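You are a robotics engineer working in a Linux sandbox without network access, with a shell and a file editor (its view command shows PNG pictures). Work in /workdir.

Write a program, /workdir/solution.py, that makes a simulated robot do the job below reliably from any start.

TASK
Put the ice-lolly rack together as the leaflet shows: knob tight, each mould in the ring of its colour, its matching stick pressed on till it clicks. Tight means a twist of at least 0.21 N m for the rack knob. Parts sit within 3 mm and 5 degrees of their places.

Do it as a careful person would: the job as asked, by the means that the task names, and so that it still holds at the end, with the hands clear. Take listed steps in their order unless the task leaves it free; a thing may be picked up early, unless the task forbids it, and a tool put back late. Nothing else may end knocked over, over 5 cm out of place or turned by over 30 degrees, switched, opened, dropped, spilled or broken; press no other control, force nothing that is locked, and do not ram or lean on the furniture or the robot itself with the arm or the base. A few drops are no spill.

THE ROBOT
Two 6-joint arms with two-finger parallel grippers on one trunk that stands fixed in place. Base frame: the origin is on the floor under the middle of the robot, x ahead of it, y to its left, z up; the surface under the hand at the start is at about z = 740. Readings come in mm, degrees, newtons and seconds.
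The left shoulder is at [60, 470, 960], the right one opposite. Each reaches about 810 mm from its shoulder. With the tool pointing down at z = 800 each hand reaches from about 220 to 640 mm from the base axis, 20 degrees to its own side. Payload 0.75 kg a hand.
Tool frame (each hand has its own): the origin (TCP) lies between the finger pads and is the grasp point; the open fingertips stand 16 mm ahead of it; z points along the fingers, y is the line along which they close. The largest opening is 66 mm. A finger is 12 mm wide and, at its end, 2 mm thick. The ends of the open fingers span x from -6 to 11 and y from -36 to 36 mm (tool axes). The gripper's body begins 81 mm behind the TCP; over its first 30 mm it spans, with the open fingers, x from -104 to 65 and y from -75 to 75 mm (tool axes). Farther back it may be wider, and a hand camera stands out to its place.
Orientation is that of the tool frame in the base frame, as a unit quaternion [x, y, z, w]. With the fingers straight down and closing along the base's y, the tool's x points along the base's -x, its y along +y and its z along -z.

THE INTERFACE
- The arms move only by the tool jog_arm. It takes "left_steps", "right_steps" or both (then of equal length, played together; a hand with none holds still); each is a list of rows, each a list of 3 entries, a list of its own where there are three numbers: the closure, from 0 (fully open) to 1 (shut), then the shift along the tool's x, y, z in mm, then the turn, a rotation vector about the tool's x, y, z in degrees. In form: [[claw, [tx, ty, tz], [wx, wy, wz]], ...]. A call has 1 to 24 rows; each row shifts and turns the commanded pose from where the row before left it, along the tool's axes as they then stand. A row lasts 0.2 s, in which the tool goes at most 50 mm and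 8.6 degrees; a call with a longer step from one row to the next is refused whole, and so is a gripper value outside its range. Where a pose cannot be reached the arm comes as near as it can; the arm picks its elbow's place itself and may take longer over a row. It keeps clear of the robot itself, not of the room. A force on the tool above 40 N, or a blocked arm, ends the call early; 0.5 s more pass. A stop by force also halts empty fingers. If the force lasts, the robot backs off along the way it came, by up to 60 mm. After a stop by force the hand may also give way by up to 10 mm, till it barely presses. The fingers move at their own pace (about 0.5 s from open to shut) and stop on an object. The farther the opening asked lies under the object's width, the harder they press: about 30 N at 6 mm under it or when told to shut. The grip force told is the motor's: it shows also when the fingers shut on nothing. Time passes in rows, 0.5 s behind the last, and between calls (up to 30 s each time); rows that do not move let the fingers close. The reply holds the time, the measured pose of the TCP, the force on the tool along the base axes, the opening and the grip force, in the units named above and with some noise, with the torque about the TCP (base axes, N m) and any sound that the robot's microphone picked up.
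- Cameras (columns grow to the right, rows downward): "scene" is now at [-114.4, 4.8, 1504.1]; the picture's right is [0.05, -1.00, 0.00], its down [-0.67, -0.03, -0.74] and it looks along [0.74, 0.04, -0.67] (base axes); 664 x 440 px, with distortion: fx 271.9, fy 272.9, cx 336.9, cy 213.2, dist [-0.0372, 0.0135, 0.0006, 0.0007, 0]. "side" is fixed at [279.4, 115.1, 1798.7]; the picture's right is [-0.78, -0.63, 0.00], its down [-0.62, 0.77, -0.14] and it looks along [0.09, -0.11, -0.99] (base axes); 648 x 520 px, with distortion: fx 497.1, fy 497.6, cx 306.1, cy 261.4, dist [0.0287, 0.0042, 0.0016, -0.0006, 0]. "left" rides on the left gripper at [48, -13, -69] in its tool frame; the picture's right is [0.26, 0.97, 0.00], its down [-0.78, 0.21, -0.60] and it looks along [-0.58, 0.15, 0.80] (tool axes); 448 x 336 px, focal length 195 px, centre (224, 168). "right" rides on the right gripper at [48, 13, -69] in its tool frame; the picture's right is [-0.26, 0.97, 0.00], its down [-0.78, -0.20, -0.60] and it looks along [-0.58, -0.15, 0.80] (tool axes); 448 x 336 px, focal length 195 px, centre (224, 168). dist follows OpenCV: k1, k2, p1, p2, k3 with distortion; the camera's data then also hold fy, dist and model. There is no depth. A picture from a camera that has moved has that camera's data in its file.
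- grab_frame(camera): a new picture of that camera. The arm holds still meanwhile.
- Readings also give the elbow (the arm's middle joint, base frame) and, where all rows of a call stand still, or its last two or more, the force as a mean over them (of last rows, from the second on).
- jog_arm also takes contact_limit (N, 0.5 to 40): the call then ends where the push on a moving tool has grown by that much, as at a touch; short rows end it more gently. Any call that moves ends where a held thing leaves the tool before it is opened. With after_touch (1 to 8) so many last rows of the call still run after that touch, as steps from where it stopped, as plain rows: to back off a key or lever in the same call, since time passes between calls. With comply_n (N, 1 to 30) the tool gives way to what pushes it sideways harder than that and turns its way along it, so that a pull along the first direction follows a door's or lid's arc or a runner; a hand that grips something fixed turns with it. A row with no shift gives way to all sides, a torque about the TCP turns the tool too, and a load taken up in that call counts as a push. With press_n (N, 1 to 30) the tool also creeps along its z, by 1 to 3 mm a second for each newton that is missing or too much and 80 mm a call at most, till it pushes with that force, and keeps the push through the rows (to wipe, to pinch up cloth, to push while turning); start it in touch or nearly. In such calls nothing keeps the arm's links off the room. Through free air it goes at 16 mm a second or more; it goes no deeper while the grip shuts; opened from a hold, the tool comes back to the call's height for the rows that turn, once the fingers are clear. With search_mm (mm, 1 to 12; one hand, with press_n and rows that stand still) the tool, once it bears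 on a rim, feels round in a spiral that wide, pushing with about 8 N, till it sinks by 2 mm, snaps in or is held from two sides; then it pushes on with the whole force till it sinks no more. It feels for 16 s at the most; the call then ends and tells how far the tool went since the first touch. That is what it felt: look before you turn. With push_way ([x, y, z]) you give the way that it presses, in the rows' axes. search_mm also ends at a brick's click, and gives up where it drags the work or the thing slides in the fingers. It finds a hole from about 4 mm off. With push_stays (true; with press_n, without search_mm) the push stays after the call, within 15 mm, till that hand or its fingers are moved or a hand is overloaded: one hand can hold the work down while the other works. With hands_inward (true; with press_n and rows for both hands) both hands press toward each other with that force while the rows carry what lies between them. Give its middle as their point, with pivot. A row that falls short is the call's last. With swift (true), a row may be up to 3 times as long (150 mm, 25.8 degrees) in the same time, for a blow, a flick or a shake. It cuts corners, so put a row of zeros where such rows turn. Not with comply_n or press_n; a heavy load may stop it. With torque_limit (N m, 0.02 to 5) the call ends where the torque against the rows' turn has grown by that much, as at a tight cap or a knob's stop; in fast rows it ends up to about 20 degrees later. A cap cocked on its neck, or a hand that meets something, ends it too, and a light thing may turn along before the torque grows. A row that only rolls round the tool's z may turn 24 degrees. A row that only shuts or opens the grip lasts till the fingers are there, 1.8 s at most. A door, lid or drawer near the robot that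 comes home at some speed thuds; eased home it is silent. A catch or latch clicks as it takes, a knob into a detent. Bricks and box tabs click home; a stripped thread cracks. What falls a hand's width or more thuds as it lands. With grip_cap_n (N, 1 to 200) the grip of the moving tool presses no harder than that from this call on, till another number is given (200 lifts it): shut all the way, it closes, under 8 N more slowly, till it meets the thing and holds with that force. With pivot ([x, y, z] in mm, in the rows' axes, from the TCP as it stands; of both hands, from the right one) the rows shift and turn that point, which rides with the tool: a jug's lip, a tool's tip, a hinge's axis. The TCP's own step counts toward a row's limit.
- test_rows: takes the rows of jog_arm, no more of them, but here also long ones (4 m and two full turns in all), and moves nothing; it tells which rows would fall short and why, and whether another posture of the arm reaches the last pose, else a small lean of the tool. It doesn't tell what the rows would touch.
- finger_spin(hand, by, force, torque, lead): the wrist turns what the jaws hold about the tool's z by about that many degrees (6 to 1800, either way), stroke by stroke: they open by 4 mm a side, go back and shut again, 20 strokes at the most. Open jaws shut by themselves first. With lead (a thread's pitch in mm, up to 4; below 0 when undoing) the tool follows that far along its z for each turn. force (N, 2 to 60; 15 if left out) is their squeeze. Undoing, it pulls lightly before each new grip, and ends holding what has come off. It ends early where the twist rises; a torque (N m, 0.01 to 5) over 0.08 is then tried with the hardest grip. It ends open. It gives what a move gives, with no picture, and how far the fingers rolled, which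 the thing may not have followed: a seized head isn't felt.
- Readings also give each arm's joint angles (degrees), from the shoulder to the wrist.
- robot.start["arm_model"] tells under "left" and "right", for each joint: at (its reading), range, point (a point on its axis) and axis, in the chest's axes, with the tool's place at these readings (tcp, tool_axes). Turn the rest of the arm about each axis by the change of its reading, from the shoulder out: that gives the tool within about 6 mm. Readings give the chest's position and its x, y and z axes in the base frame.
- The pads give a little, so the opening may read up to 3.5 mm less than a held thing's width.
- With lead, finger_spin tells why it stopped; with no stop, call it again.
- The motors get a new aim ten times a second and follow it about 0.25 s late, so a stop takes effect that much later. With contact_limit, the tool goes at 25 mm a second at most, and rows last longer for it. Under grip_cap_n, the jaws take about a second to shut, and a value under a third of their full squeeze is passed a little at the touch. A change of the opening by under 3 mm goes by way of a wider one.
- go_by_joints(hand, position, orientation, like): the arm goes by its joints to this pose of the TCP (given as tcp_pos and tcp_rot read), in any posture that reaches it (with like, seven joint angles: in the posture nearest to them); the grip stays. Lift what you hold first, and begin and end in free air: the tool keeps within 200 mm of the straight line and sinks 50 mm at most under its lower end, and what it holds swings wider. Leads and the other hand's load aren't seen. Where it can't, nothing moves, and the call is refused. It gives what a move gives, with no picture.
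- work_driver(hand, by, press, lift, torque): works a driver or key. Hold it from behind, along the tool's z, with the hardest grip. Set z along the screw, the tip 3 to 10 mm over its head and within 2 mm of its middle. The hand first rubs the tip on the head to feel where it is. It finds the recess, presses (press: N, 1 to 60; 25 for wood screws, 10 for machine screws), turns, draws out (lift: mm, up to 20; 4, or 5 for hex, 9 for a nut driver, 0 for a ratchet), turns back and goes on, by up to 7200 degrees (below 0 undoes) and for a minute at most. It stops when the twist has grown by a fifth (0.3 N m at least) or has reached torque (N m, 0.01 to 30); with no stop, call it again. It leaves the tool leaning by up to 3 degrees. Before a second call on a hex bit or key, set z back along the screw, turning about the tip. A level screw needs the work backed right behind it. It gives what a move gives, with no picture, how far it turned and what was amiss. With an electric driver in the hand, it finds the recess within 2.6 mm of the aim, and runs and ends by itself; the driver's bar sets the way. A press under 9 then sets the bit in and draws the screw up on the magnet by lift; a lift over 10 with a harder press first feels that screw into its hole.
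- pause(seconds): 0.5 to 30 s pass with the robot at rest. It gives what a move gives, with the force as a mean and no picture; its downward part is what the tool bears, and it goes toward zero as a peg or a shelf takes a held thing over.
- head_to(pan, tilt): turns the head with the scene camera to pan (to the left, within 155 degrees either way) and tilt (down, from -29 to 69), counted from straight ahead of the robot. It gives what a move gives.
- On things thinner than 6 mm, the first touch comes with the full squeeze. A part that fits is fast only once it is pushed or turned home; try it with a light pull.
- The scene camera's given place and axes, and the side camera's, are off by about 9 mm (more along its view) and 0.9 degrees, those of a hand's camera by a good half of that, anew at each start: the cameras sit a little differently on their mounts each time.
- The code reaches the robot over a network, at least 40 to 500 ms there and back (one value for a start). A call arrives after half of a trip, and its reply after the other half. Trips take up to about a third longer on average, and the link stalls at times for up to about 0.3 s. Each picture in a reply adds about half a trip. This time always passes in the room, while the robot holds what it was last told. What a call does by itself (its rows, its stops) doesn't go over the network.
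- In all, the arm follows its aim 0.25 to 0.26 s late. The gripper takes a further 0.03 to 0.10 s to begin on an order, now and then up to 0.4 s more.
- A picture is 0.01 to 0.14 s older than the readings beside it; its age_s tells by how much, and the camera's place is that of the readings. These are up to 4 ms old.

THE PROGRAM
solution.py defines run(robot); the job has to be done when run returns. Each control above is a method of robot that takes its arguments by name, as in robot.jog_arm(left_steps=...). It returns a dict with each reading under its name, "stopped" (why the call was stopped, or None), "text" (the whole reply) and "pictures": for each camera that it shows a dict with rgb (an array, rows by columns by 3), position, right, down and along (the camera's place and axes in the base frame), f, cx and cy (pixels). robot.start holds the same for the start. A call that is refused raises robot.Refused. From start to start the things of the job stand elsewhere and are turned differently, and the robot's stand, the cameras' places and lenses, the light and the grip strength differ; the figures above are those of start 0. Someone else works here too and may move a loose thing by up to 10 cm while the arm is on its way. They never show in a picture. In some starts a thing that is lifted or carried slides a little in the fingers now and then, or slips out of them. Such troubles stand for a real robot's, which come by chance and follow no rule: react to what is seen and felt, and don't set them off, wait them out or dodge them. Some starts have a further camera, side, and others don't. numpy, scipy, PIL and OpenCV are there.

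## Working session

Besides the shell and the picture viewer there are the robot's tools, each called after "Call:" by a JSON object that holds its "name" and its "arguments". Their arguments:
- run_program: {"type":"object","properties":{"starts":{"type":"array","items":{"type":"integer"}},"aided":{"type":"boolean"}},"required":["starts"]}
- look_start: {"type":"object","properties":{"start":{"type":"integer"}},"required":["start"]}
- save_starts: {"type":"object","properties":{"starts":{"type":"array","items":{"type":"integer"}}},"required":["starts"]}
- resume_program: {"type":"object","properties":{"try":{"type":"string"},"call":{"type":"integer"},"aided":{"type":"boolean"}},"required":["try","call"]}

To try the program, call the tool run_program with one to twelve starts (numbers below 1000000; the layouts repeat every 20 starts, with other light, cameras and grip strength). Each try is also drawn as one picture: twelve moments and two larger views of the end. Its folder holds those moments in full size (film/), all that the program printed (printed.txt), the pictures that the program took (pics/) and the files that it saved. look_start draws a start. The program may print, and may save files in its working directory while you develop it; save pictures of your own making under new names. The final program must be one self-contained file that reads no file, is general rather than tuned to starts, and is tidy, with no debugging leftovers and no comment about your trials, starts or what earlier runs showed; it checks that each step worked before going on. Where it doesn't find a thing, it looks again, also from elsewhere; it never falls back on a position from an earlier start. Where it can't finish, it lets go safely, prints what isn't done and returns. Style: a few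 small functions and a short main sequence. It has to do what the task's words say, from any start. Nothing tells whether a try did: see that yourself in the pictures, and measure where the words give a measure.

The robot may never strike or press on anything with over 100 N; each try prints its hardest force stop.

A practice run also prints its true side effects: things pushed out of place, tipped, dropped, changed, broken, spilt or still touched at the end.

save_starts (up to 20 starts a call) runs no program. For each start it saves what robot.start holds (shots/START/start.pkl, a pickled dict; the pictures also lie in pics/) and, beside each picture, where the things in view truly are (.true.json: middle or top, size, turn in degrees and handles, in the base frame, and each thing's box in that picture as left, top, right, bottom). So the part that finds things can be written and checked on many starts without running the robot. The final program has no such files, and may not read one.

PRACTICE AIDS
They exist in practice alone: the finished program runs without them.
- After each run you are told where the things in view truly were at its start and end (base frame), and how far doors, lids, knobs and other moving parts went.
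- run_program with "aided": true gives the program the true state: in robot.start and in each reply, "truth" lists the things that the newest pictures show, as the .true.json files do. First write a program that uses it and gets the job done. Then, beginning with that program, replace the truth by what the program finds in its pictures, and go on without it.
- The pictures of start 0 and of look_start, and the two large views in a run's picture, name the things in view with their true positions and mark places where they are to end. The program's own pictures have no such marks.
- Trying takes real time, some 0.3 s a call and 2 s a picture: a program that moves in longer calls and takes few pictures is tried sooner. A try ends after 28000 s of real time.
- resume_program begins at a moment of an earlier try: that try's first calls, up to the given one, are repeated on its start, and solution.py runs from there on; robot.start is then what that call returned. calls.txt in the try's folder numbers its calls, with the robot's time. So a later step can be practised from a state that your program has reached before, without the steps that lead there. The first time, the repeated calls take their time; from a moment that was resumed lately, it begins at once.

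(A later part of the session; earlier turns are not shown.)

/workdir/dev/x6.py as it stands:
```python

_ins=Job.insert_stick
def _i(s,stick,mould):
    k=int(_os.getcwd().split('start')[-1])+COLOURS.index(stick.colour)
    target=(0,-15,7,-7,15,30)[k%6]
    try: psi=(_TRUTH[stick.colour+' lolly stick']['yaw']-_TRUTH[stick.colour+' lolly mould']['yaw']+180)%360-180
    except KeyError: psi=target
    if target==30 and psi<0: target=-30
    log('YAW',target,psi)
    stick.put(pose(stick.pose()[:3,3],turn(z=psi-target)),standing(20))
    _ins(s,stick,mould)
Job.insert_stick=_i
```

```bash
cd /workdir/dev; wc -l p*.py dbg.py x6.py; cat mk.sh; cat p6_task.py
```

```text
  101 p1_geometry.py
   74 p2_shapes.py
  101 p3_vision.py
   80 p4_belief.py
  220 p5_arm.py
  474 p6_task.py
   96 dbg.py
   12 x6.py
 1158 total
#!/bin/bash
cd /workdir/dev; cat p[0-9]_*.py "$@" > ../solution.py; python3 -m py_compile ../solution.py && wc -l ../solution.py; rm -rf ../__pycache__


# ---------------------------------------------------------------- handling

class Hands:
    """Finding, picking up and setting down."""

    def __init__(self, robot):
        self.robot, self.belief, self.cast = robot, Belief(), 1.0
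        self.left, self.right = Arm(robot, 'left', self.belief), Arm(robot, 'right', self.belief)
        self.loads = {}  # for an arm that holds a part: the part and where it was taken from, if it is carried
        self.lost = []  # what has to be looked for again: arm, part and the hand's yaw

    def clear_hands(self):
        for arm in (self.left, self.right):
            arm.park()

    def overview(self):
        self.clear_hands()
        self.robot.head_to(pan=0, tilt=50)
        return Picture(self.robot.grab_frame(camera='scene')['pictures']['scene'], self.cast)

    def survey(self, picture, part, centre, span):
        """Finds a part roughly with the head's camera."""
        base = pose((*centre, part.pose()[2, 3]))
        shift = picture.seek(inv(picture.camera) @ base, part, span, 0 if part.round else 12)
        part.put(base @ nudge(shift), standing(20))

    def find(self, arm, part, yaw):
        """Looks for a part with the hand's camera: from near, from farther, and where the head sees it."""
        for distance, span, swerve, anew in ((160, 66, 0, False), (230, 132, 15, False), (180, 66, -15, True)):
            if anew:
                self.survey(self.overview(), part, part.pose()[:2, 3], 150)
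            arm.travel(arm.viewpoint(part.pose()[:3, 3], yaw + swerve * arm.side, distance))
            if arm.spot(arm.picture(), part, span, 24):
                return
        raise Trouble(f'the {part.name} was not found')

    def miss(self, arm, part):
        self.lost.append((arm, part, -30 * arm.side))
        raise Trouble(f'the {part.name} is not where it was')

    def pick(self, arm, part, point, yaw, lean):
        """Grips a part at a point of its own frame."""
        def grasp(lean, height):
            return part.pose() @ raised(aimed(point, yaw, lean), height)

        lean = arm.least_lean(lean, lambda lean: [grasp(lean, 0), grasp(lean, 50)])
        for height, step in ((70, 25), (35, 8)):
            arm.move(grasp(lean, height), step=step)
            if not arm.track(arm.picture(), [part]):
                raise Trouble(f'the {part.name} is not where it was')
        arm.move(grasp(lean, 14), step=7)
        arm.move(grasp(lean, 0), step=5)
        arm.grip(0)
        if arm.width() < 4:
            raise Trouble(f'the fingers missed the {part.name}')
        self.loads[arm] = part, part.pose()
        part.put(inv(arm.tool()) @ part.pose(), (1.2, 1.2, 1.2, 2, 2, 0.1 if part.round else 2), held=True)

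    def commit(self, arm):
        """From now on the held part stays where it is if the hand has to let go."""
        self.loads[arm] = self.loads[arm][0], None

    def carry(self, arm, part, place, **options):
        arm.move(place @ inv(part.pose()), **options)
        if arm.width() < 4:
            raise Trouble(f'the {part.name} slipped out')

    def height(self, arm, part, place):
        return (inv(place) @ arm.tool() @ part.pose())[2, 3]

    def check_hold(self, arm, part, *others, strict=True):
        """Sees how the part lies in the fingers now, and where the others are."""
        if arm.width() < 4:
            raise Trouble(f'the {part.name} slipped out')
        picture, hold = arm.picture(), part.pose()
        self.belief.loosen(part.slot, (0.3, 0.3, 0.5, 0.7, 0.7, 0.1))
        slides = [pose(-slide * UP) for slide in range(-6, 20, 2)]
        tips = [inv(hold) @ tipped(6 * UP, y=angle) @ hold for angle in range(-14, 15, 2)]
        if part.shape is not KNOB:
            arm.follow(picture, part, slides + tips)
        seen = arm.track(picture, [part, *others])
        if part not in seen:
            self.belief.loosen(part.slot, (2, 2, 4, 3, 3, 0.1))
            arm.track(picture, [part], reach=24)
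        for other in others:
            if strict and other not in seen:
                self.miss(arm, other)

    def sink(self, arm, part, seat, depth):
        """Goes down in short steps till the part is at depth over its seat or stays behind."""
        goal = height = self.height(arm, part, seat)
        while goal > depth and height < goal + 3.5:
            goal = max(height - 6, depth)
            self.carry(arm, part, raised(seat, goal), step=3, free=False)
            height = self.height(arm, part, seat)
        return height

    def lower(self, arm, part, seat, entry, depth, other):
        """Lowers the held part from entry, where it meets the other part, to depth over seat().

        Where it catches on an edge it is lifted a little and tried again, each time farther aside,
        and with a run-up from the other side, since the joints stick over short ways.
        """
        for heights, step in (([22], 15), ([15, 9], 4)):
            for height in heights:
                self.carry(arm, part, raised(seat(), entry + height), step=step)
            self.check_hold(arm, part, other)
        home = max(depth, 0) + 4.5
        for catches in range(32):
            way, next_way = (turn(z=137.5 * count)[:, 0] for count in (catches, catches + 1))
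            height = self.sink(arm, part, pose(0.4 * np.sqrt(catches) * way) @ seat(), depth)
            if height > home:
                self.carry(arm, part, pose(-3 * next_way) @ raised(seat(), height + 9), step=3, free=False)
            self.check_hold(arm, part, other, strict=False)
            if self.height(arm, part, seat()) < home:
                return
        raise Trouble(f'the {part.name} does not go into its place')

    def release(self, arm, part, place):
        arm.bear_down(0)
        arm.grip(AJAR)
        self.loads.pop(arm, None)
        part.put(place, standing(2, 0.1 if part.round else 2))
        arm.move(raised(arm.tool(), 45), step=10, free=False)

    def put_back(self, arm, part, source):
        arm.rise(970)
        for height, step in ((100, 20), (55, 10)):
            self.carry(arm, part, raised(source, height), step=step)
        self.sink(arm, part, source, 1)
        self.release(arm, part, source)

    def let_go(self, arm):
        """Takes a carried part back to where it was, opens and rises."""
        part, source = self.loads.pop(arm, (None, None))
        if source is not None and arm.width() > 4:
            with suppress(Trouble):
                self.put_back(arm, part, source)
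        if part and part.held:
            place = (arm.tool() @ part.pose())[:3, 3]
            part.put(pose((*place[:2], place[2] if source is None else source[2, 3])), (3, 3, 3, 2, 2, 3))
        arm.bear_down(0)
        arm.grip(AJAR)
        arm.rise()

    def attempt(self, step, *arguments):
        """Runs a step till it works, four times at the most."""
        for _ in range(4):
            try:
                while self.lost:
                    self.find(*self.lost[-1])
                    self.lost.pop()
                step(*arguments)
                return True
            except (Trouble, self.robot.Refused) as trouble:
                print(f'{step.__name__}: {trouble}')
            for arm in (self.left, self.right):
                with suppress(Trouble, self.robot.Refused):
                    self.let_go(arm)
        return False


# ---------------------------------------------------------------- the job

COLOURS = ('red', 'orange', 'yellow', 'green', 'blue', 'purple')
BASE_TOP, PLATE_RISE, KNOB_HEIGHT, STUD_RISE = 752.0, 43.0, 38.0, 13.0
MOULD_RISE, STICK_RISE = 39.0, 75.5  # their tops above the plate
SNUG = 19.0  # over this last part of its way a stick has to be pushed
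WORK_PLACE = pose((300, -25, BASE_TOP))
TIGHT = 0.27  # N m beyond the wrist's own friction


class Job(Hands):
    def __init__(self, robot):
        super().__init__(robot)
        self.stand = Part(self.belief, 'stand', 'white', STAND, BASE_TOP)
        self.plate = Part(self.belief, 'plate', 'white', PLATE, 773)
        self.knob = Part(self.belief, 'knob', 'teal', KNOB, 786)
        self.moulds = {colour: Part(self.belief, colour + ' mould', colour, MOULD, 830) for colour in COLOURS}
        self.sticks = {colour: Part(self.belief, colour + ' stick', colour, STICK, 852) for colour in COLOURS}
        self.rings, self.inserted = {}, set()
        self.undone = [self.plate, self.knob, *self.moulds.values(), *self.sticks.values()]

    def on_plate(self, x, y, rise):
        return pose(apply(self.plate.pose(), (x, y, rise)))

    def seat(self, part):
        return self.on_plate(*self.rings[part.colour], MOULD_RISE if part.shape is MOULD else STICK_RISE)

    def leave(self, arm, part, place):
        """Lets go of a part in its place on the rack, where it then hides some of the plate."""
        (x, y, top), (radius, height) = apply(inv(self.plate.pose()), place[:3, 3]), max(part.shape)
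        self.plate.posts[part.name] = x, y, radius, top + height
        self.release(arm, part, place)

    def prepare(self):
        picture = self.overview()
        for arm in (self.left, self.right):
            arm.calibrate()
        self.survey(picture, self.stand, (490, 0), (120, 120))
        self.cast *= picture.cast(inv(picture.camera) @ self.stand.pose())
        picture = Picture(picture.data, self.cast)
        self.survey(picture, self.plate, (620, 220), (100, 140))
        self.survey(picture, self.knob, (620, 90), (70, 140))
        for colour in COLOURS:
            self.survey(picture, self.moulds[colour], (470, 240), (140, 170))
            self.survey(picture, self.sticks[colour], (500, -270), (140, 190))

    def draw_stand_near(self):
        """An upright hand, as the knob needs it, does not reach the stand where it is."""
        arm, stand = self.left, self.stand
        self.find(arm, stand, -40)
        arm.move(arm.viewpoint(stand.pose()[:3, 3], -10, 130))
        arm.track(arm.picture(), [stand])
        start = stand.pose()
        self.pick(arm, stand, (0, 0, 25), -50, 25)
        self.commit(arm)
        drawn = pose((WORK_PLACE[0, 3] - start[0, 3], 0, 0)) @ start
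        arm.move(drawn @ inv(stand.pose()), WORK_PLACE @ inv(stand.pose()), step=12, free=False)
        self.release(arm, stand, WORK_PLACE)
        self.find(arm, stand, -20)
        if norm(stand.pose()[:3, 3] - WORK_PLACE[:3, 3]) > 25:
            raise Trouble('the stand did not come along')

    def fit_plate(self):
        arm, plate, stand = self.left, self.plate, self.stand

        def seat():
            return raised(stand.pose(), PLATE_RISE)

        self.find(arm, plate, 0)
        self.pick(arm, plate, (-42, 33, 6), 0, 5)
        arm.move(raised(arm.tool(), 20), step=6, free=False)
        self.check_hold(arm, plate)
        arm.rise(885)
        self.carry(arm, plate, raised(seat(), 85), step=18)
        self.check_hold(arm, plate, stand)
        self.lower(arm, plate, seat, STUD_RISE + 6, -2, stand)
        self.release(arm, plate, seat())
        if not arm.track(arm.picture(), [plate], least=0.5):
            raise Trouble('the plate does not lie on the stand')
        self.undone.remove(plate)

    def start_knob(self):
        """The hand reaches the knob only leaning, so it stands it on the plate and grips it anew."""
        arm, knob = self.left, self.knob

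        def aside():
            return self.on_plate(0, 45, KNOB_HEIGHT)

        self.find(arm, knob, -52)
        self.pick(arm, knob, (0, 0, -7), -52, 25)
        arm.move(raised(arm.tool(), 30), step=8, free=False)
        arm.rise(905)
        self.carry(arm, knob, raised(aside(), 80), step=20)
        self.lower(arm, knob, aside, 0, -2, self.plate)
        self.release(arm, knob, aside())
        self.pick(arm, knob, (0, 0, -3), -52, 0)
        arm.move(raised(arm.tool(), 35), step=8, free=False)
        self.lower(arm, knob, lambda: self.on_plate(0, 0, KNOB_HEIGHT), STUD_RISE, 5.5, self.plate)
        self.commit(arm)

    def grip_knob(self):
        """Takes a new grip on the knob with the wrist turned back."""
        arm = self.left
        arm.bear_down(0)
        arm.grip(44)
        arm.move(raised(arm.tool(), 14), step=7, free=False)
        arm.roll(arm.q[5] - 140, 23)
        self.belief.loosen(self.plate.slot, (2, 2, 0, 0, 0, 3))
        picture = arm.picture()
        if not arm.track(picture, [self.plate], reach=14) and not arm.spot(picture, self.plate, 33, 45):
            raise Trouble('the plate is not where it was')
        grasp = self.on_plate(0, 0, KNOB_HEIGHT - 2) @ aimed((0, 0, 0), yaw_of(arm.tool()) + 180, 0)
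        arm.move(raised(grasp, 7), step=4)
        arm.move(grasp, step=4)
        arm.grip(0)

    def turn_knob(self, angle, turn_step, **options):
        ran = self.left.roll(angle, turn_step, **options)
        if not 20 < self.left.width() < 32:
            raise Trouble('the fingers are off the knob')
        return ran

    def twist_on(self, friction, twists):
        """Turns the knob on in small steps, noting each twist, and tells whether two were high enough."""
        arm = self.left
        arm.bear_down(10)
        lowest = arm.tool()[2, 3] - 6
        for _ in range(8):
            if arm.q[5] < -160 or arm.tool()[2, 3] < lowest:
                break
            self.turn_knob(7, 1.3)
            twists.append(arm.twist() - friction)
            if sum(twist >= TIGHT for twist in twists) >= 2 and twists[-1] >= TIGHT:
                return True
        return False

    def tighten_knob(self):
        """Runs the knob down in long strokes, then tightens it. It pushes down, or the stand would turn along."""
        arm, idle, twists = self.left, [0.1], [0]
        if arm.claw < 1:
            self.find(arm, self.plate, -52)
            arm.move(self.on_plate(0, 0, KNOB_HEIGHT + 10) @ aimed((0, 0, 0), -52, 0), step=12)
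            self.grip_knob()
        for _ in range(18):
            arm.bear_down(8)
            if max(twists) < 0.18 and self.turn_knob(arm.q[5] + 110, 12, torque_limit=0.12):
                idle.append(arm.twist())
            elif self.twist_on(max(np.median(idle), 0.06), twists):
                self.leave(arm, self.knob, self.on_plate(0, 0, KNOB_HEIGHT))
                self.undone.remove(self.knob)
                return
            self.grip_knob()
        raise Trouble('the knob does not get tight')

    def read_rings(self):
        arm = self.left
        self.find(arm, self.plate, -30)
        picture = arm.picture()
        place, = arm.places([self.plate], self.belief.x)
        pixels = picture.project(apply(place, [hoop((*ring, 0), 20.5, 24)[:, 0] for ring in RINGS]))
        fits = np.stack([sample(likeness(picture.rgb, colour), pixels).mean(1) for colour in COLOURS], 1)
        rings, colours = linear_sum_assignment(-fits)
        if np.sort(fits[rings, colours])[1] < 0.15:
            raise Trouble('the colours of the rings cannot be told')
        self.rings = {COLOURS[colour]: RINGS[ring] for ring, colour in zip(rings, colours)}

    def grasp_for(self, arm, part):
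        """Point, yaw and lean of a grasp with which the hand also reaches the part's ring."""
        yaw, above = -40 * arm.side, raised(self.seat(part), 95)
        return (0, 0, -12.5), yaw, arm.least_lean(20, lambda lean: [above @ aimed((0, 0, 0), yaw, lean)])

    def stands_upright(self, arm, part):
        """Finds a mould or stick in its ring, where it may lean, and tells whether it is straight enough."""
        picture = arm.picture()
        if not arm.track(picture, [self.plate]):
            self.miss(arm, self.plate)
        part.put(self.seat(part), (2, 2, 1, 1.5, 1.5, 0.1))
        lever = part.pose()[2, 3] - self.plate.pose()[2, 3]
        arm.follow(picture, part, [tipped(-lever * UP, x, y) for x, y, _ in sorted(grid(12, 2).tolist(), key=norm)])
        if not arm.track(picture, [part]):
            self.lost.append((arm, self.plate, -40 * arm.side))
            raise Trouble(f'the {part.name} is not seen in its ring')
        return norm((inv(self.seat(part)) @ part.pose())[:2, 3]) < 2.2 + 1.2 * np.radians(lever)

    def straighten(self, arm, part):
        """A mould can stay leaning in its ring; then it is lifted a little and set down again."""
        for _ in range(3):
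            if self.stands_upright(arm, part):
                self.undone.remove(part)
                return
            self.pick(arm, part, *self.grasp_for(arm, part))
            self.commit(arm)
            self.carry(arm, part, raised(self.seat(part), 11), step=3, free=False)
            self.check_hold(arm, part, self.plate, strict=False)
            self.sink(arm, part, self.seat(part), 1.5)
            self.release(arm, part, self.seat(part))
        raise Trouble(f'the {part.name} does not stand upright')

    def fit_mould(self, colour):
        arm, mould = self.left, self.moulds[colour]
        self.find(arm, mould, -40)
        self.pick(arm, mould, *self.grasp_for(arm, mould))
        arm.move(raised(arm.tool(), 25), step=7, free=False)
        self.check_hold(arm, mould)
        arm.rise(920)
        self.carry(arm, mould, raised(self.seat(mould), 95))
        self.lower(arm, mould, lambda: self.seat(mould), PLATE_RISE, 1.5, self.plate)
        self.leave(arm, mould, self.seat(mould))

    def meet_rack(self):
        """Lets the right hand learn its errors from views of the plate."""
        arm = self.right
        self.left.park()
        self.find(arm, self.plate, 40)
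        for yaw, distance in ((0, 130), (60, 120)):
            arm.move(arm.viewpoint(self.plate.pose()[:3, 3], yaw, distance))
            arm.track(arm.picture(), [self.plate])

    def insert_stick(self, stick, mould):
        """Fetches a stick and guides its blade into the mould."""
        arm = self.right
        self.find(arm, stick, 40)
        self.pick(arm, stick, *self.grasp_for(arm, stick))
        arm.move(raised(arm.tool(), 55), step=7, free=False)
        self.check_hold(arm, stick)
        arm.rise(970)
        for height, step in ((112, 25), (70, 10)):
            self.carry(arm, stick, raised(self.seat(stick), height), step=step)
            self.check_hold(arm, stick, self.plate)
        mould.put(self.seat(mould), standing(1.5))
        for height in (56, 38):
            self.carry(arm, stick, raised(mould.pose(), STICK_RISE - MOULD_RISE + height), step=5)
            self.check_hold(arm, stick, self.plate, mould)
        self.inserted.add(stick)
        self.commit(arm)

    def press(self, stick, seat, force):
        """Pushes a stick down, the harder the less it sinks, and tells whether it clicked."""
        arm, height = self.right, self.height(self.right, stick, seat)
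        for _ in range(14):
            if arm.heard_click() or force > (9 if height > 3.5 else 15):
                break
            goal = max(height - 6, 0)
            self.carry(arm, stick, raised(seat, goal), step=3, free=goal > SNUG, push=force)
            height = self.height(arm, stick, seat)
            if goal == 0 or goal + 2.8 < height < SNUG + 2:
                force += 3
        if not arm.heard_click():
            self.check_hold(arm, stick)
        return arm.heard_click()

    def rock(self, stick, seat, lean):
        """Tips a cap that rests on the mould's rim all round about its own middle, till it drops over it."""
        arm = self.right
        for way in range(90, 450, 45):
            rocked = raised(seat, 5) @ tipped(STICK[-1][1] * UP, *lean * turn(z=way)[:2, 0])
            self.carry(arm, stick, rocked, step=2, free=False, push=3)
            if self.height(arm, stick, seat) < 3.5 or arm.heard_click():
                return

    def ease(self, stick, seat):
        """Takes the load off a cap that is not on yet and brings it back over the middle."""
        for height in (5, 13, 11):
            self.carry(self.right, stick, raised(seat, height), step=2, free=False)
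            self.check_hold(self.right, stick, self.plate, strict=False)

    def press_home(self, stick, seat):
        """Presses a stick on. A cap that sticks is rocked, then eased off, turned a little and tried again."""
        self.right.heard = ''
        for lean, twist in ((7, 0), (9, 10), (8, -10), (9, 0)):
            turned = seat @ pose(rotation=turn(z=twist))
            if self.height(self.right, stick, seat) < SNUG:
                self.ease(stick, turned)
            if self.press(stick, pose((-0.5, -0.4, 0)) @ turned, 0):
                return
            self.rock(stick, turned, lean)
            if self.press(stick, turned, 3):
                return
        raise Trouble(f'the {stick.name} does not click')

    def regrip_stick(self, stick, mould):
        """Takes hold of a stick that was left loose in its mould."""
        arm = self.right
        self.find(arm, self.plate, 40)
        stick.put(raised(self.seat(stick), 6), (3, 3, 2, 4, 4, 0.1))
        self.pick(arm, stick, *self.grasp_for(arm, stick))
        self.commit(arm)
        mould.put(self.seat(mould), standing(1))

    def fit_stick(self, colour):
        stick, mould = self.sticks[colour], self.moulds[colour]
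        (self.regrip_stick if stick in self.inserted else self.insert_stick)(stick, mould)
        self.press_home(stick, raised(mould.pose(), STICK_RISE - MOULD_RISE))
        self.leave(self.right, stick, self.seat(stick))

    def fill(self, arm, fit, parts, colours):
        """Fits the parts of these colours and returns the colours that are done."""
        return [colour for colour in colours
                if self.attempt(fit, colour) and self.attempt(self.straighten, arm, parts[colour])]


def run(robot):
    job = Job(robot)
    rack = (job.prepare, job.draw_stand_near, job.fit_plate, job.start_knob, job.tighten_knob, job.read_rings)
    if all(job.attempt(step) for step in rack):
        colours = job.fill(job.left, job.fit_mould, job.moulds, job.rings)
        if job.attempt(job.meet_rack):
            job.fill(job.right, job.fit_stick, job.sticks, colours)
    job.attempt(job.clear_hands)
    print('Not done: ' + ', '.join(part.name for part in job.undone) if job.undone else 'The rack is complete.')
```

```bash
cd /workdir/dev; cat p1_geometry.py p4_belief.py p5_arm.py
```

```text
"""Assembles the ice-lolly rack: plate, knob, six moulds, six sticks.

Lengths are in mm and angles in degrees. Poses are 4x4 matrices in the base frame.
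The arms' readings are some degrees off, so the hand cameras fit the parts' outlines
and one Kalman filter keeps the parts' poses and the arms' errors together.
"""
from contextlib import suppress
from itertools import product

import cv2
import numpy as np
from numpy.linalg import inv, norm
from scipy.ndimage import gaussian_filter1d, maximum_filter1d, minimum_filter1d
from scipy.optimize import linear_sum_assignment
from scipy.spatial.transform import Rotation


class Trouble(Exception):
    """A step did not work."""


# ---------------------------------------------------------------- geometry

HAND_LENGTH, FOREARM = 199.7, 300.0
UPPER_ARM = np.array([60.0, 0.0, 300.0])
WRIST_TO_TOOL = np.array([[0.0, 0, 1], [0, 1, 0], [-1, 0, 0]])
UP = np.array([0.0, 0.0, 1.0])


def turn(x=0.0, y=0.0, z=0.0):
    return cv2.Rodrigues(np.radians([x, y, z]))[0]


def turn_of(rotation):
    return Rotation.from_matrix(rotation).as_rotvec(degrees=True)


def pose(position=(0, 0, 0), rotation=np.eye(3)):
    matrix = np.eye(4)
    matrix[:3, :3], matrix[:3, 3] = rotation, position
    return matrix


def nudge(six):
    return pose(six[:3], turn(*six[3:]))


def apply(matrix, points):
    return np.asarray(points, float) @ matrix[:3, :3].T + matrix[:3, 3]


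def raised(matrix, height):
    return pose(height * UP) @ matrix


def tipped(point, x=0.0, y=0.0):
    """A turn about a point."""
    return pose(point, turn(x, y)) @ inv(pose(point))


def yaw_of(matrix):
    return np.degrees(np.arctan2(matrix[1, 0], matrix[0, 0]))


def aimed(position, yaw, lean):
    """A tool pose with the fingers down, leaning toward the direction yaw."""
    return pose(position, turn(z=yaw) @ turn(y=180 - lean))


def shoulder(side):
    return np.array([60.0, 470.0 * side, 960.0])


def forward(side, q):
    rotation = turn(z=-side * q[0]) @ turn(y=q[1])
    position = shoulder(side) + rotation @ UPPER_ARM
    rotation = rotation @ turn(y=q[2] - 90)
    position = position + FOREARM * rotation[:, 0]
    rotation = rotation @ turn(x=-side * q[3]) @ turn(y=q[4]) @ turn(x=-side * q[5])
    return pose(position + HAND_LENGTH * rotation[:, 0], rotation @ WRIST_TO_TOOL)


def wrist_of(side, tool):
    return tool[:3, 3] - HAND_LENGTH * tool[:3, 2] - shoulder(side)


def inverse(side, tool):
    wrist = wrist_of(side, tool)
    span, upper = norm(wrist), norm(UPPER_ARM)
    if span >= upper + FOREARM:
        raise Trouble('a pose is out of reach')
    crank = np.arctan2(UPPER_ARM[0], UPPER_ARM[2])
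    swing = np.arctan2(wrist[1], wrist[0])
    lift = np.arctan2(norm(wrist[:2]), wrist[2]) - crank
    lift -= np.arccos((upper ** 2 + span ** 2 - FOREARM ** 2) / (2 * upper * span))
    elbow = np.pi + crank - np.arccos((upper ** 2 + FOREARM ** 2 - span ** 2) / (2 * upper * FOREARM))
    swing, lift, elbow = np.degrees([swing, lift, elbow])
    rest = (turn(z=swing) @ turn(y=lift + elbow - 90)).T @ tool[:3, :3] @ WRIST_TO_TOOL.T
    roll, pitch, spin = Rotation.from_matrix(rest).as_euler('XYX', degrees=True)
    return np.array([-side * swing, lift, elbow, -side * roll, pitch, -side * spin])


# ---------------------------------------------------------------- what is known

class Belief:
    """Small unknown offsets with their joint covariance, in slots of six."""

    def __init__(self, slots=24):
        self.x, self.cov, self.used = np.zeros(6 * slots), np.eye(6 * slots), 0

    def slot(self, spread):
        indices = np.arange(self.used, self.used + 6)
        self.used += 6
        self.reset(indices, spread)
        return indices

    def reset(self, indices, spread):
        self.x[indices] = self.cov[indices] = self.cov[:, indices] = 0
        self.loosen(indices, spread)

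    def loosen(self, indices, spread):
        self.cov[indices, indices] += np.square(spread)

    def adopt(self, indices, values, cov):
        """Takes new values and covariance for some offsets; the others follow."""
        prior = self.cov[np.ix_(indices, indices)]
        gain = self.cov[:, indices] @ inv(prior)
        self.x += gain @ (values - self.x[indices])
        self.cov -= gain @ (prior - cov) @ gain.T
        self.cov = (self.cov + self.cov.T) / 2


def standing(shift, yaw=0.1):
    """The spread of a part that stands upright at a known height."""
    return (shift, shift, 0.2, 0.05, 0.05, yaw)


class Part:
    """A thing with a pose: in the base frame, or in the tool frame while a hand holds it."""

    def __init__(self, belief, name, colour, shape, top):
        self.belief, self.name, self.colour, self.shape = belief, name, colour, shape
        self.round, self.posts = isinstance(shape, list), {}
        self.slot, self.base, self.held = belief.slot(1), pose(top * UP), False

    def put(self, base, spread, held=False):
        self.base, self.held = base, held
        self.belief.reset(self.slot, spread)

    def pose(self, x=None):
        return self.base @ nudge((self.belief.x if x is None else x)[self.slot])

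    def outline(self, place):
        eye = inv(place)[:3, 3]
        return lathe(self.shape, eye) if self.round else unhidden(self.shape, eye, self.posts.values())


def fit_outlines(belief, picture, free, parts, places_at, start, reach):
    """Moves the offsets `free` till the parts' outlines lie on the picture's edges.

    Returns the offsets, their covariance and the share of each outline that fits.
    """
    x, prior = start.copy(), inv(belief.cov[np.ix_(free, free)])

    def pixels(x):
        return picture.project(np.concatenate([apply(*pair) for pair in zip(places_at(x), points)]))

    for reach in np.geomspace(reach, 2, 5):
        points, *seen, in_view = zip(*[picture.trace(*pair, reach) for pair in zip(places_at(x), parts)])
        target, normal, found = map(np.concatenate, seen)
        at = pixels(x)
        slopes = np.stack([((pixels(x + 0.01 * unit) - at) * normal).sum(1) / 0.01
                           for unit in np.eye(len(x))[free]], 1)
        miss, step = ((target - at) * normal).sum(1), np.zeros(len(free))
        for softness in (1, 0.5, 0.25, 0.25):
            weight = found / (1 + ((miss - slopes @ step) / (softness * reach)) ** 2) ** 2 / 1.2 ** 2
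            cov = inv(prior + slopes.T @ (weight[:, None] * slopes))
            step = cov @ (slopes.T @ (weight * miss) + prior @ (belief.x - x)[free])
        x[free] += step
    fitting = np.split(found & (np.abs(miss - slopes @ step) < 1), np.cumsum([len(p) for p in points])[:-1])
    return x, cov, [hits.sum() / max(view.sum(), 24) for hits, view in zip(fitting, in_view)]

# ---------------------------------------------------------------- one arm

OPENING, AJAR = 66.1, 52.0
SAFE_HEIGHT = 930.0
STIFFNESS = np.array([3.2, 2.8, 4.0, 0.6, 1.0, 0.4])  # N m for each degree that a joint lags


def between(start, end, step, turn_step):
    """Poses from start (left out) to end, evenly spaced."""
    shift, spin = end[:3, 3] - start[:3, 3], turn_of(start[:3, :3].T @ end[:3, :3])
    count = int(max(norm(shift) / step, norm(spin) / turn_step)) + 1
    return [pose(start[:3, 3] + t * shift, start[:3, :3] @ turn(*t * spin)) for t in np.arange(1, count + 1) / count]


class Arm:
    """Moves one hand to true poses, though its joints stick and read wrong, and looks through its camera."""

    def __init__(self, robot, name, belief):
        self.robot, self.name, self.belief = robot, name, belief
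        self.side = 1 if name == 'left' else -1
        self.reply, self.claw, self.heard, self.cast = robot.start, 0.0, '', 1.0
        self.command = self.reading()
        self.q = inverse(self.side, self.command)
        self.mount = inv(self.command) @ Picture(robot.start['pictures'][name]).camera
        self.offsets = belief.slot(2.5)
        self.lens = belief.slot((4, 4, 6, 0.35, 0.35, 0.35))
        self.wobble = belief.slot(1)
        self.fingers = Part(belief, 'fingers', 'black', fingers(OPENING), 0)
        self.lag = {1: np.array([0.15, -0.25, -0.1, 0.2, 0.3, 0.2]),
                    -1: np.array([-0.15, -2.8, -1.1, -0.15, -0.3, -0.2])}

    def reading(self):
        return pose(self.reply[self.name + '_tcp_pos'],
                    Rotation.from_quat(self.reply[self.name + '_tcp_rot']).as_matrix())

    def tool(self):
        """Where the tool truly is."""
        return forward(self.side, self.q + self.belief.x[self.offsets])

    def width(self):
        return self.reply[self.name + '_grip_width']

    def twist(self):
        """The torque with which the tool turns clockwise about its own axis."""
        return -self.reading()[:3, 2] @ self.reply[self.name + '_ft_torque']

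    def heard_click(self):
        return 'snap' in self.heard or 'click' in self.heard

    def note(self, reply):
        self.reply = reply
        self.heard += reply['text'].lower()
        self.moved_to(inverse(self.side, self.reading()))

    def moved_to(self, q):
        self.belief.loosen(self.offsets, 0.025 * np.sqrt(np.abs(q - self.q).max()))
        self.q = q

    def play(self, commands, turn_step=8, **options):
        """Sends the tool's commanded poses as rows and tells whether all of them ran."""
        rows = []
        for command in commands:
            for step in between(self.command, command, 45, turn_step):
                change = inv(self.command) @ step
                rows.append([self.claw, change[:3, 3].tolist(), turn_of(change[:3, :3]).tolist()])
                self.command = step
        for first in range(0, len(rows), 24):
            self.note(self.robot.jog_arm(**{self.name + '_steps': rows[first:first + 24]}, **options))
            if self.reply['stopped'] or 'out of reach' in self.reply['text']:
                self.command = forward(self.side, self.q + self.lag_at(self.q, 0))
                return False
        return True

    def load(self, q):
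        """The shoulder sticks the more, the farther the arm is stretched."""
        return np.array([1, norm(wrist_of(self.side, forward(self.side, q))[:2]) / 550, 1, 1, 1, 1])

    def lag_at(self, q, way):
        """How far the command must lead a joint that goes up (1), down (-1) or stays (0)."""
        return (1 + way) / 2 * self.lag[1] + (1 - way) / 2 * self.lag[-1] * self.load(q)

    def joints(self, tool):
        return inverse(self.side, tool) - self.belief.x[self.offsets]

    def give(self, q):
        """How far the soft joints give way while the tool pushes down with one newton."""
        drops = [forward(self.side, q)[2, 3] - forward(self.side, q + unit)[2, 3] for unit in np.eye(6)]
        return np.degrees(drops) / 1000 / STIFFNESS

    def move(self, *goals, step=25, free=True, push=0):
        """Goes along straight lines; in free air it learns the joints' lags from what it misses."""
        path = [self.tool()]
        for goal in goals:
            path += between(path[-1], goal, step, 6)
        if step > 12:
            path[-1:] = between(path[-2], path[-1], 10, 3) + [path[-1]]
        commands, anchor, since, way = [], self.q, self.q, np.zeros(6)
        for q in map(self.joints, path[1:]):
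            moving = np.abs(q - anchor) > 0.12
            now = np.where(moving, np.sign(q - anchor), way)
            since, anchor, way = np.where(now != way, anchor, since), np.where(moving, q, anchor), now
            if push:
                way[1] = 1
            commands.append(forward(self.side, q + self.lag_at(q, way) + push * self.give(q)))
        if self.play(commands) and free:
            miss = np.clip(q - self.q, -0.8, 0.8) * np.clip(np.abs(q - since) / 0.5, 0.4, 1) * 0.4
            self.lag[1] += miss * (way > 0)
            self.lag[-1] += miss * (way < 0) / self.load(q)

    def rise(self, height=SAFE_HEIGHT):
        """Goes up; where the arm is too short for that, also back toward its shoulder."""
        tool = self.tool()
        if tool[2, 3] < height:
            goal = raised(tool, height - tool[2, 3])
            wrist = wrist_of(self.side, goal) * (1, 1, 0)
            inward = max(0, norm(wrist) - np.sqrt(590 ** 2 - wrist_of(self.side, goal)[2] ** 2))
            self.move(pose(-inward * wrist / norm(wrist)) @ goal, step=15, free=False)

    def travel(self, goal):
        """Goes up, then by joints through free air; afterwards the commanded pose is known exactly."""
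        self.rise()
        q = self.joints(goal)
        q += self.lag_at(q, 0)
        command = forward(self.side, q)
        self.note(self.robot.go_by_joints(hand=self.name, position=command[:3, 3].tolist(),
                                          orientation=Rotation.from_matrix(command[:3, :3]).as_quat().tolist(),
                                          like=np.insert(q, 2, 0).tolist()))
        self.command = command

    def park(self):
        self.travel(aimed((330, 420 * self.side, 1000), 0, 0))

    def grip(self, width):
        self.claw = float(np.clip(1 - width / OPENING, 0, 1))
        self.play([self.command])

    def roll(self, angle, turn_step, **options):
        """Turns the tool clockwise about its own axis."""
        return self.play([self.command @ pose(rotation=turn(z=t * angle)) for t in (0.5, 1, 1, 1)],
                         turn_step, **options)

    def bear_down(self, force):
        self.move(self.tool(), step=5, free=False, push=force)

    def least_lean(self, least, poses):
        """The smallest lean at which the hand reaches all of poses(lean)."""
        for lean in range(least, 51):
            if all(norm(wrist_of(self.side, tool)) < 590 for tool in poses(lean)):
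                return lean
        raise Trouble(f'the {self.name} hand cannot reach so far')

    def viewpoint(self, target, yaw, distance):
        def view(lean):
            return aimed(target, yaw, lean) @ pose((-10, 0, -distance))
        return view(self.least_lean(15, lambda lean: [view(lean)]))

    def picture(self):
        reply = self.robot.grab_frame(camera=self.name)
        self.heard += reply['text'].lower()
        picture = Picture(reply['pictures'][self.name], self.cast)
        self.moved_to(inverse(self.side, picture.camera @ inv(self.mount)))
        self.belief.reset(self.wobble, (0.2, 0.2, 0.2, 0.07, 0.07, 0.07))
        return picture

    def places(self, parts, x):
        """The parts' poses in the camera's frame."""
        in_tool = inv(self.mount @ nudge(x[self.lens] + x[self.wobble]))
        in_base = in_tool @ inv(forward(self.side, self.q + x[self.offsets]))
        return [(in_tool if part.held else in_base) @ part.pose(x) for part in parts]

    def track(self, picture, parts, start=None, reach=8, least=0.22):
        """Fits the parts to the picture and returns those that were found where expected."""
        start = self.belief.x if start is None else start
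        while parts:
            free = np.concatenate([self.offsets, self.lens, self.wobble] + [part.slot for part in parts])
            x, cov, shares = fit_outlines(self.belief, picture, free, parts,
                                          lambda x: self.places(parts, x), start, reach)
            found = [part for part, share in zip(parts, shares) if share > least]
            if found == parts:
                self.belief.adopt(free, x[free], cov)
                break
            parts = found
        return parts

    def follow(self, picture, part, changes):
        """Gives a part that one of the changes which puts clearly more of its outline on edges."""
        place, = self.places([part], self.belief.x)
        shares = [picture.trace(place @ change, part, 2)[3].mean() for change in [np.eye(4), *changes]]
        if max(shares) > shares[0] + 0.06:
            best = changes[np.argmax(shares) - 1]
            best = np.r_[best[:3, 3], turn_of(best[:3, :3])]
            self.belief.x[part.slot] += best
            self.belief.loosen(part.slot, best)

    def spot(self, picture, part, span, swing):
        """Finds a standing part anew, within span of where it was; a white one also sets the white balance."""
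        part.put(part.pose(), standing(span / 2, 0.1 if part.round else swing / 2))
        place, = self.places([part], self.belief.x)
        shift = picture.seek(place, part, span, 0 if part.round else swing)
        shift = max((shift + np.r_[step, 0, 0, 0] for step in sorted(grid(12, 3).tolist(), key=norm)),
                    key=lambda shift: picture.trace(place @ nudge(shift), part, 3)[3].mean())
        start = self.belief.x.copy()
        start[part.slot] = shift
        found = bool(self.track(picture, [part], start, 12, 0.33 if part.round else 0.5))
        if found and part.colour == 'white':
            self.cast *= picture.cast(*self.places([part], self.belief.x))
        return found

    def calibrate(self):
        """Learns from the fingers' outlines how the camera truly sits on the hand."""
        self.fingers.put(np.eye(4), 0.05, held=True)
        for width in (OPENING, 26):
            self.grip(width)
            picture, self.fingers.shape = self.picture(), fingers(self.width())
            start = self.belief.x.copy()
            shift = picture.seek(*self.places([self.fingers], start), self.fingers, 15)
            start[self.lens[:3]] -= shift[:3] @ self.mount[:3, :3]
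            self.track(picture, [self.fingers], start, 12, 0.4)
        self.grip(AJAR)
```

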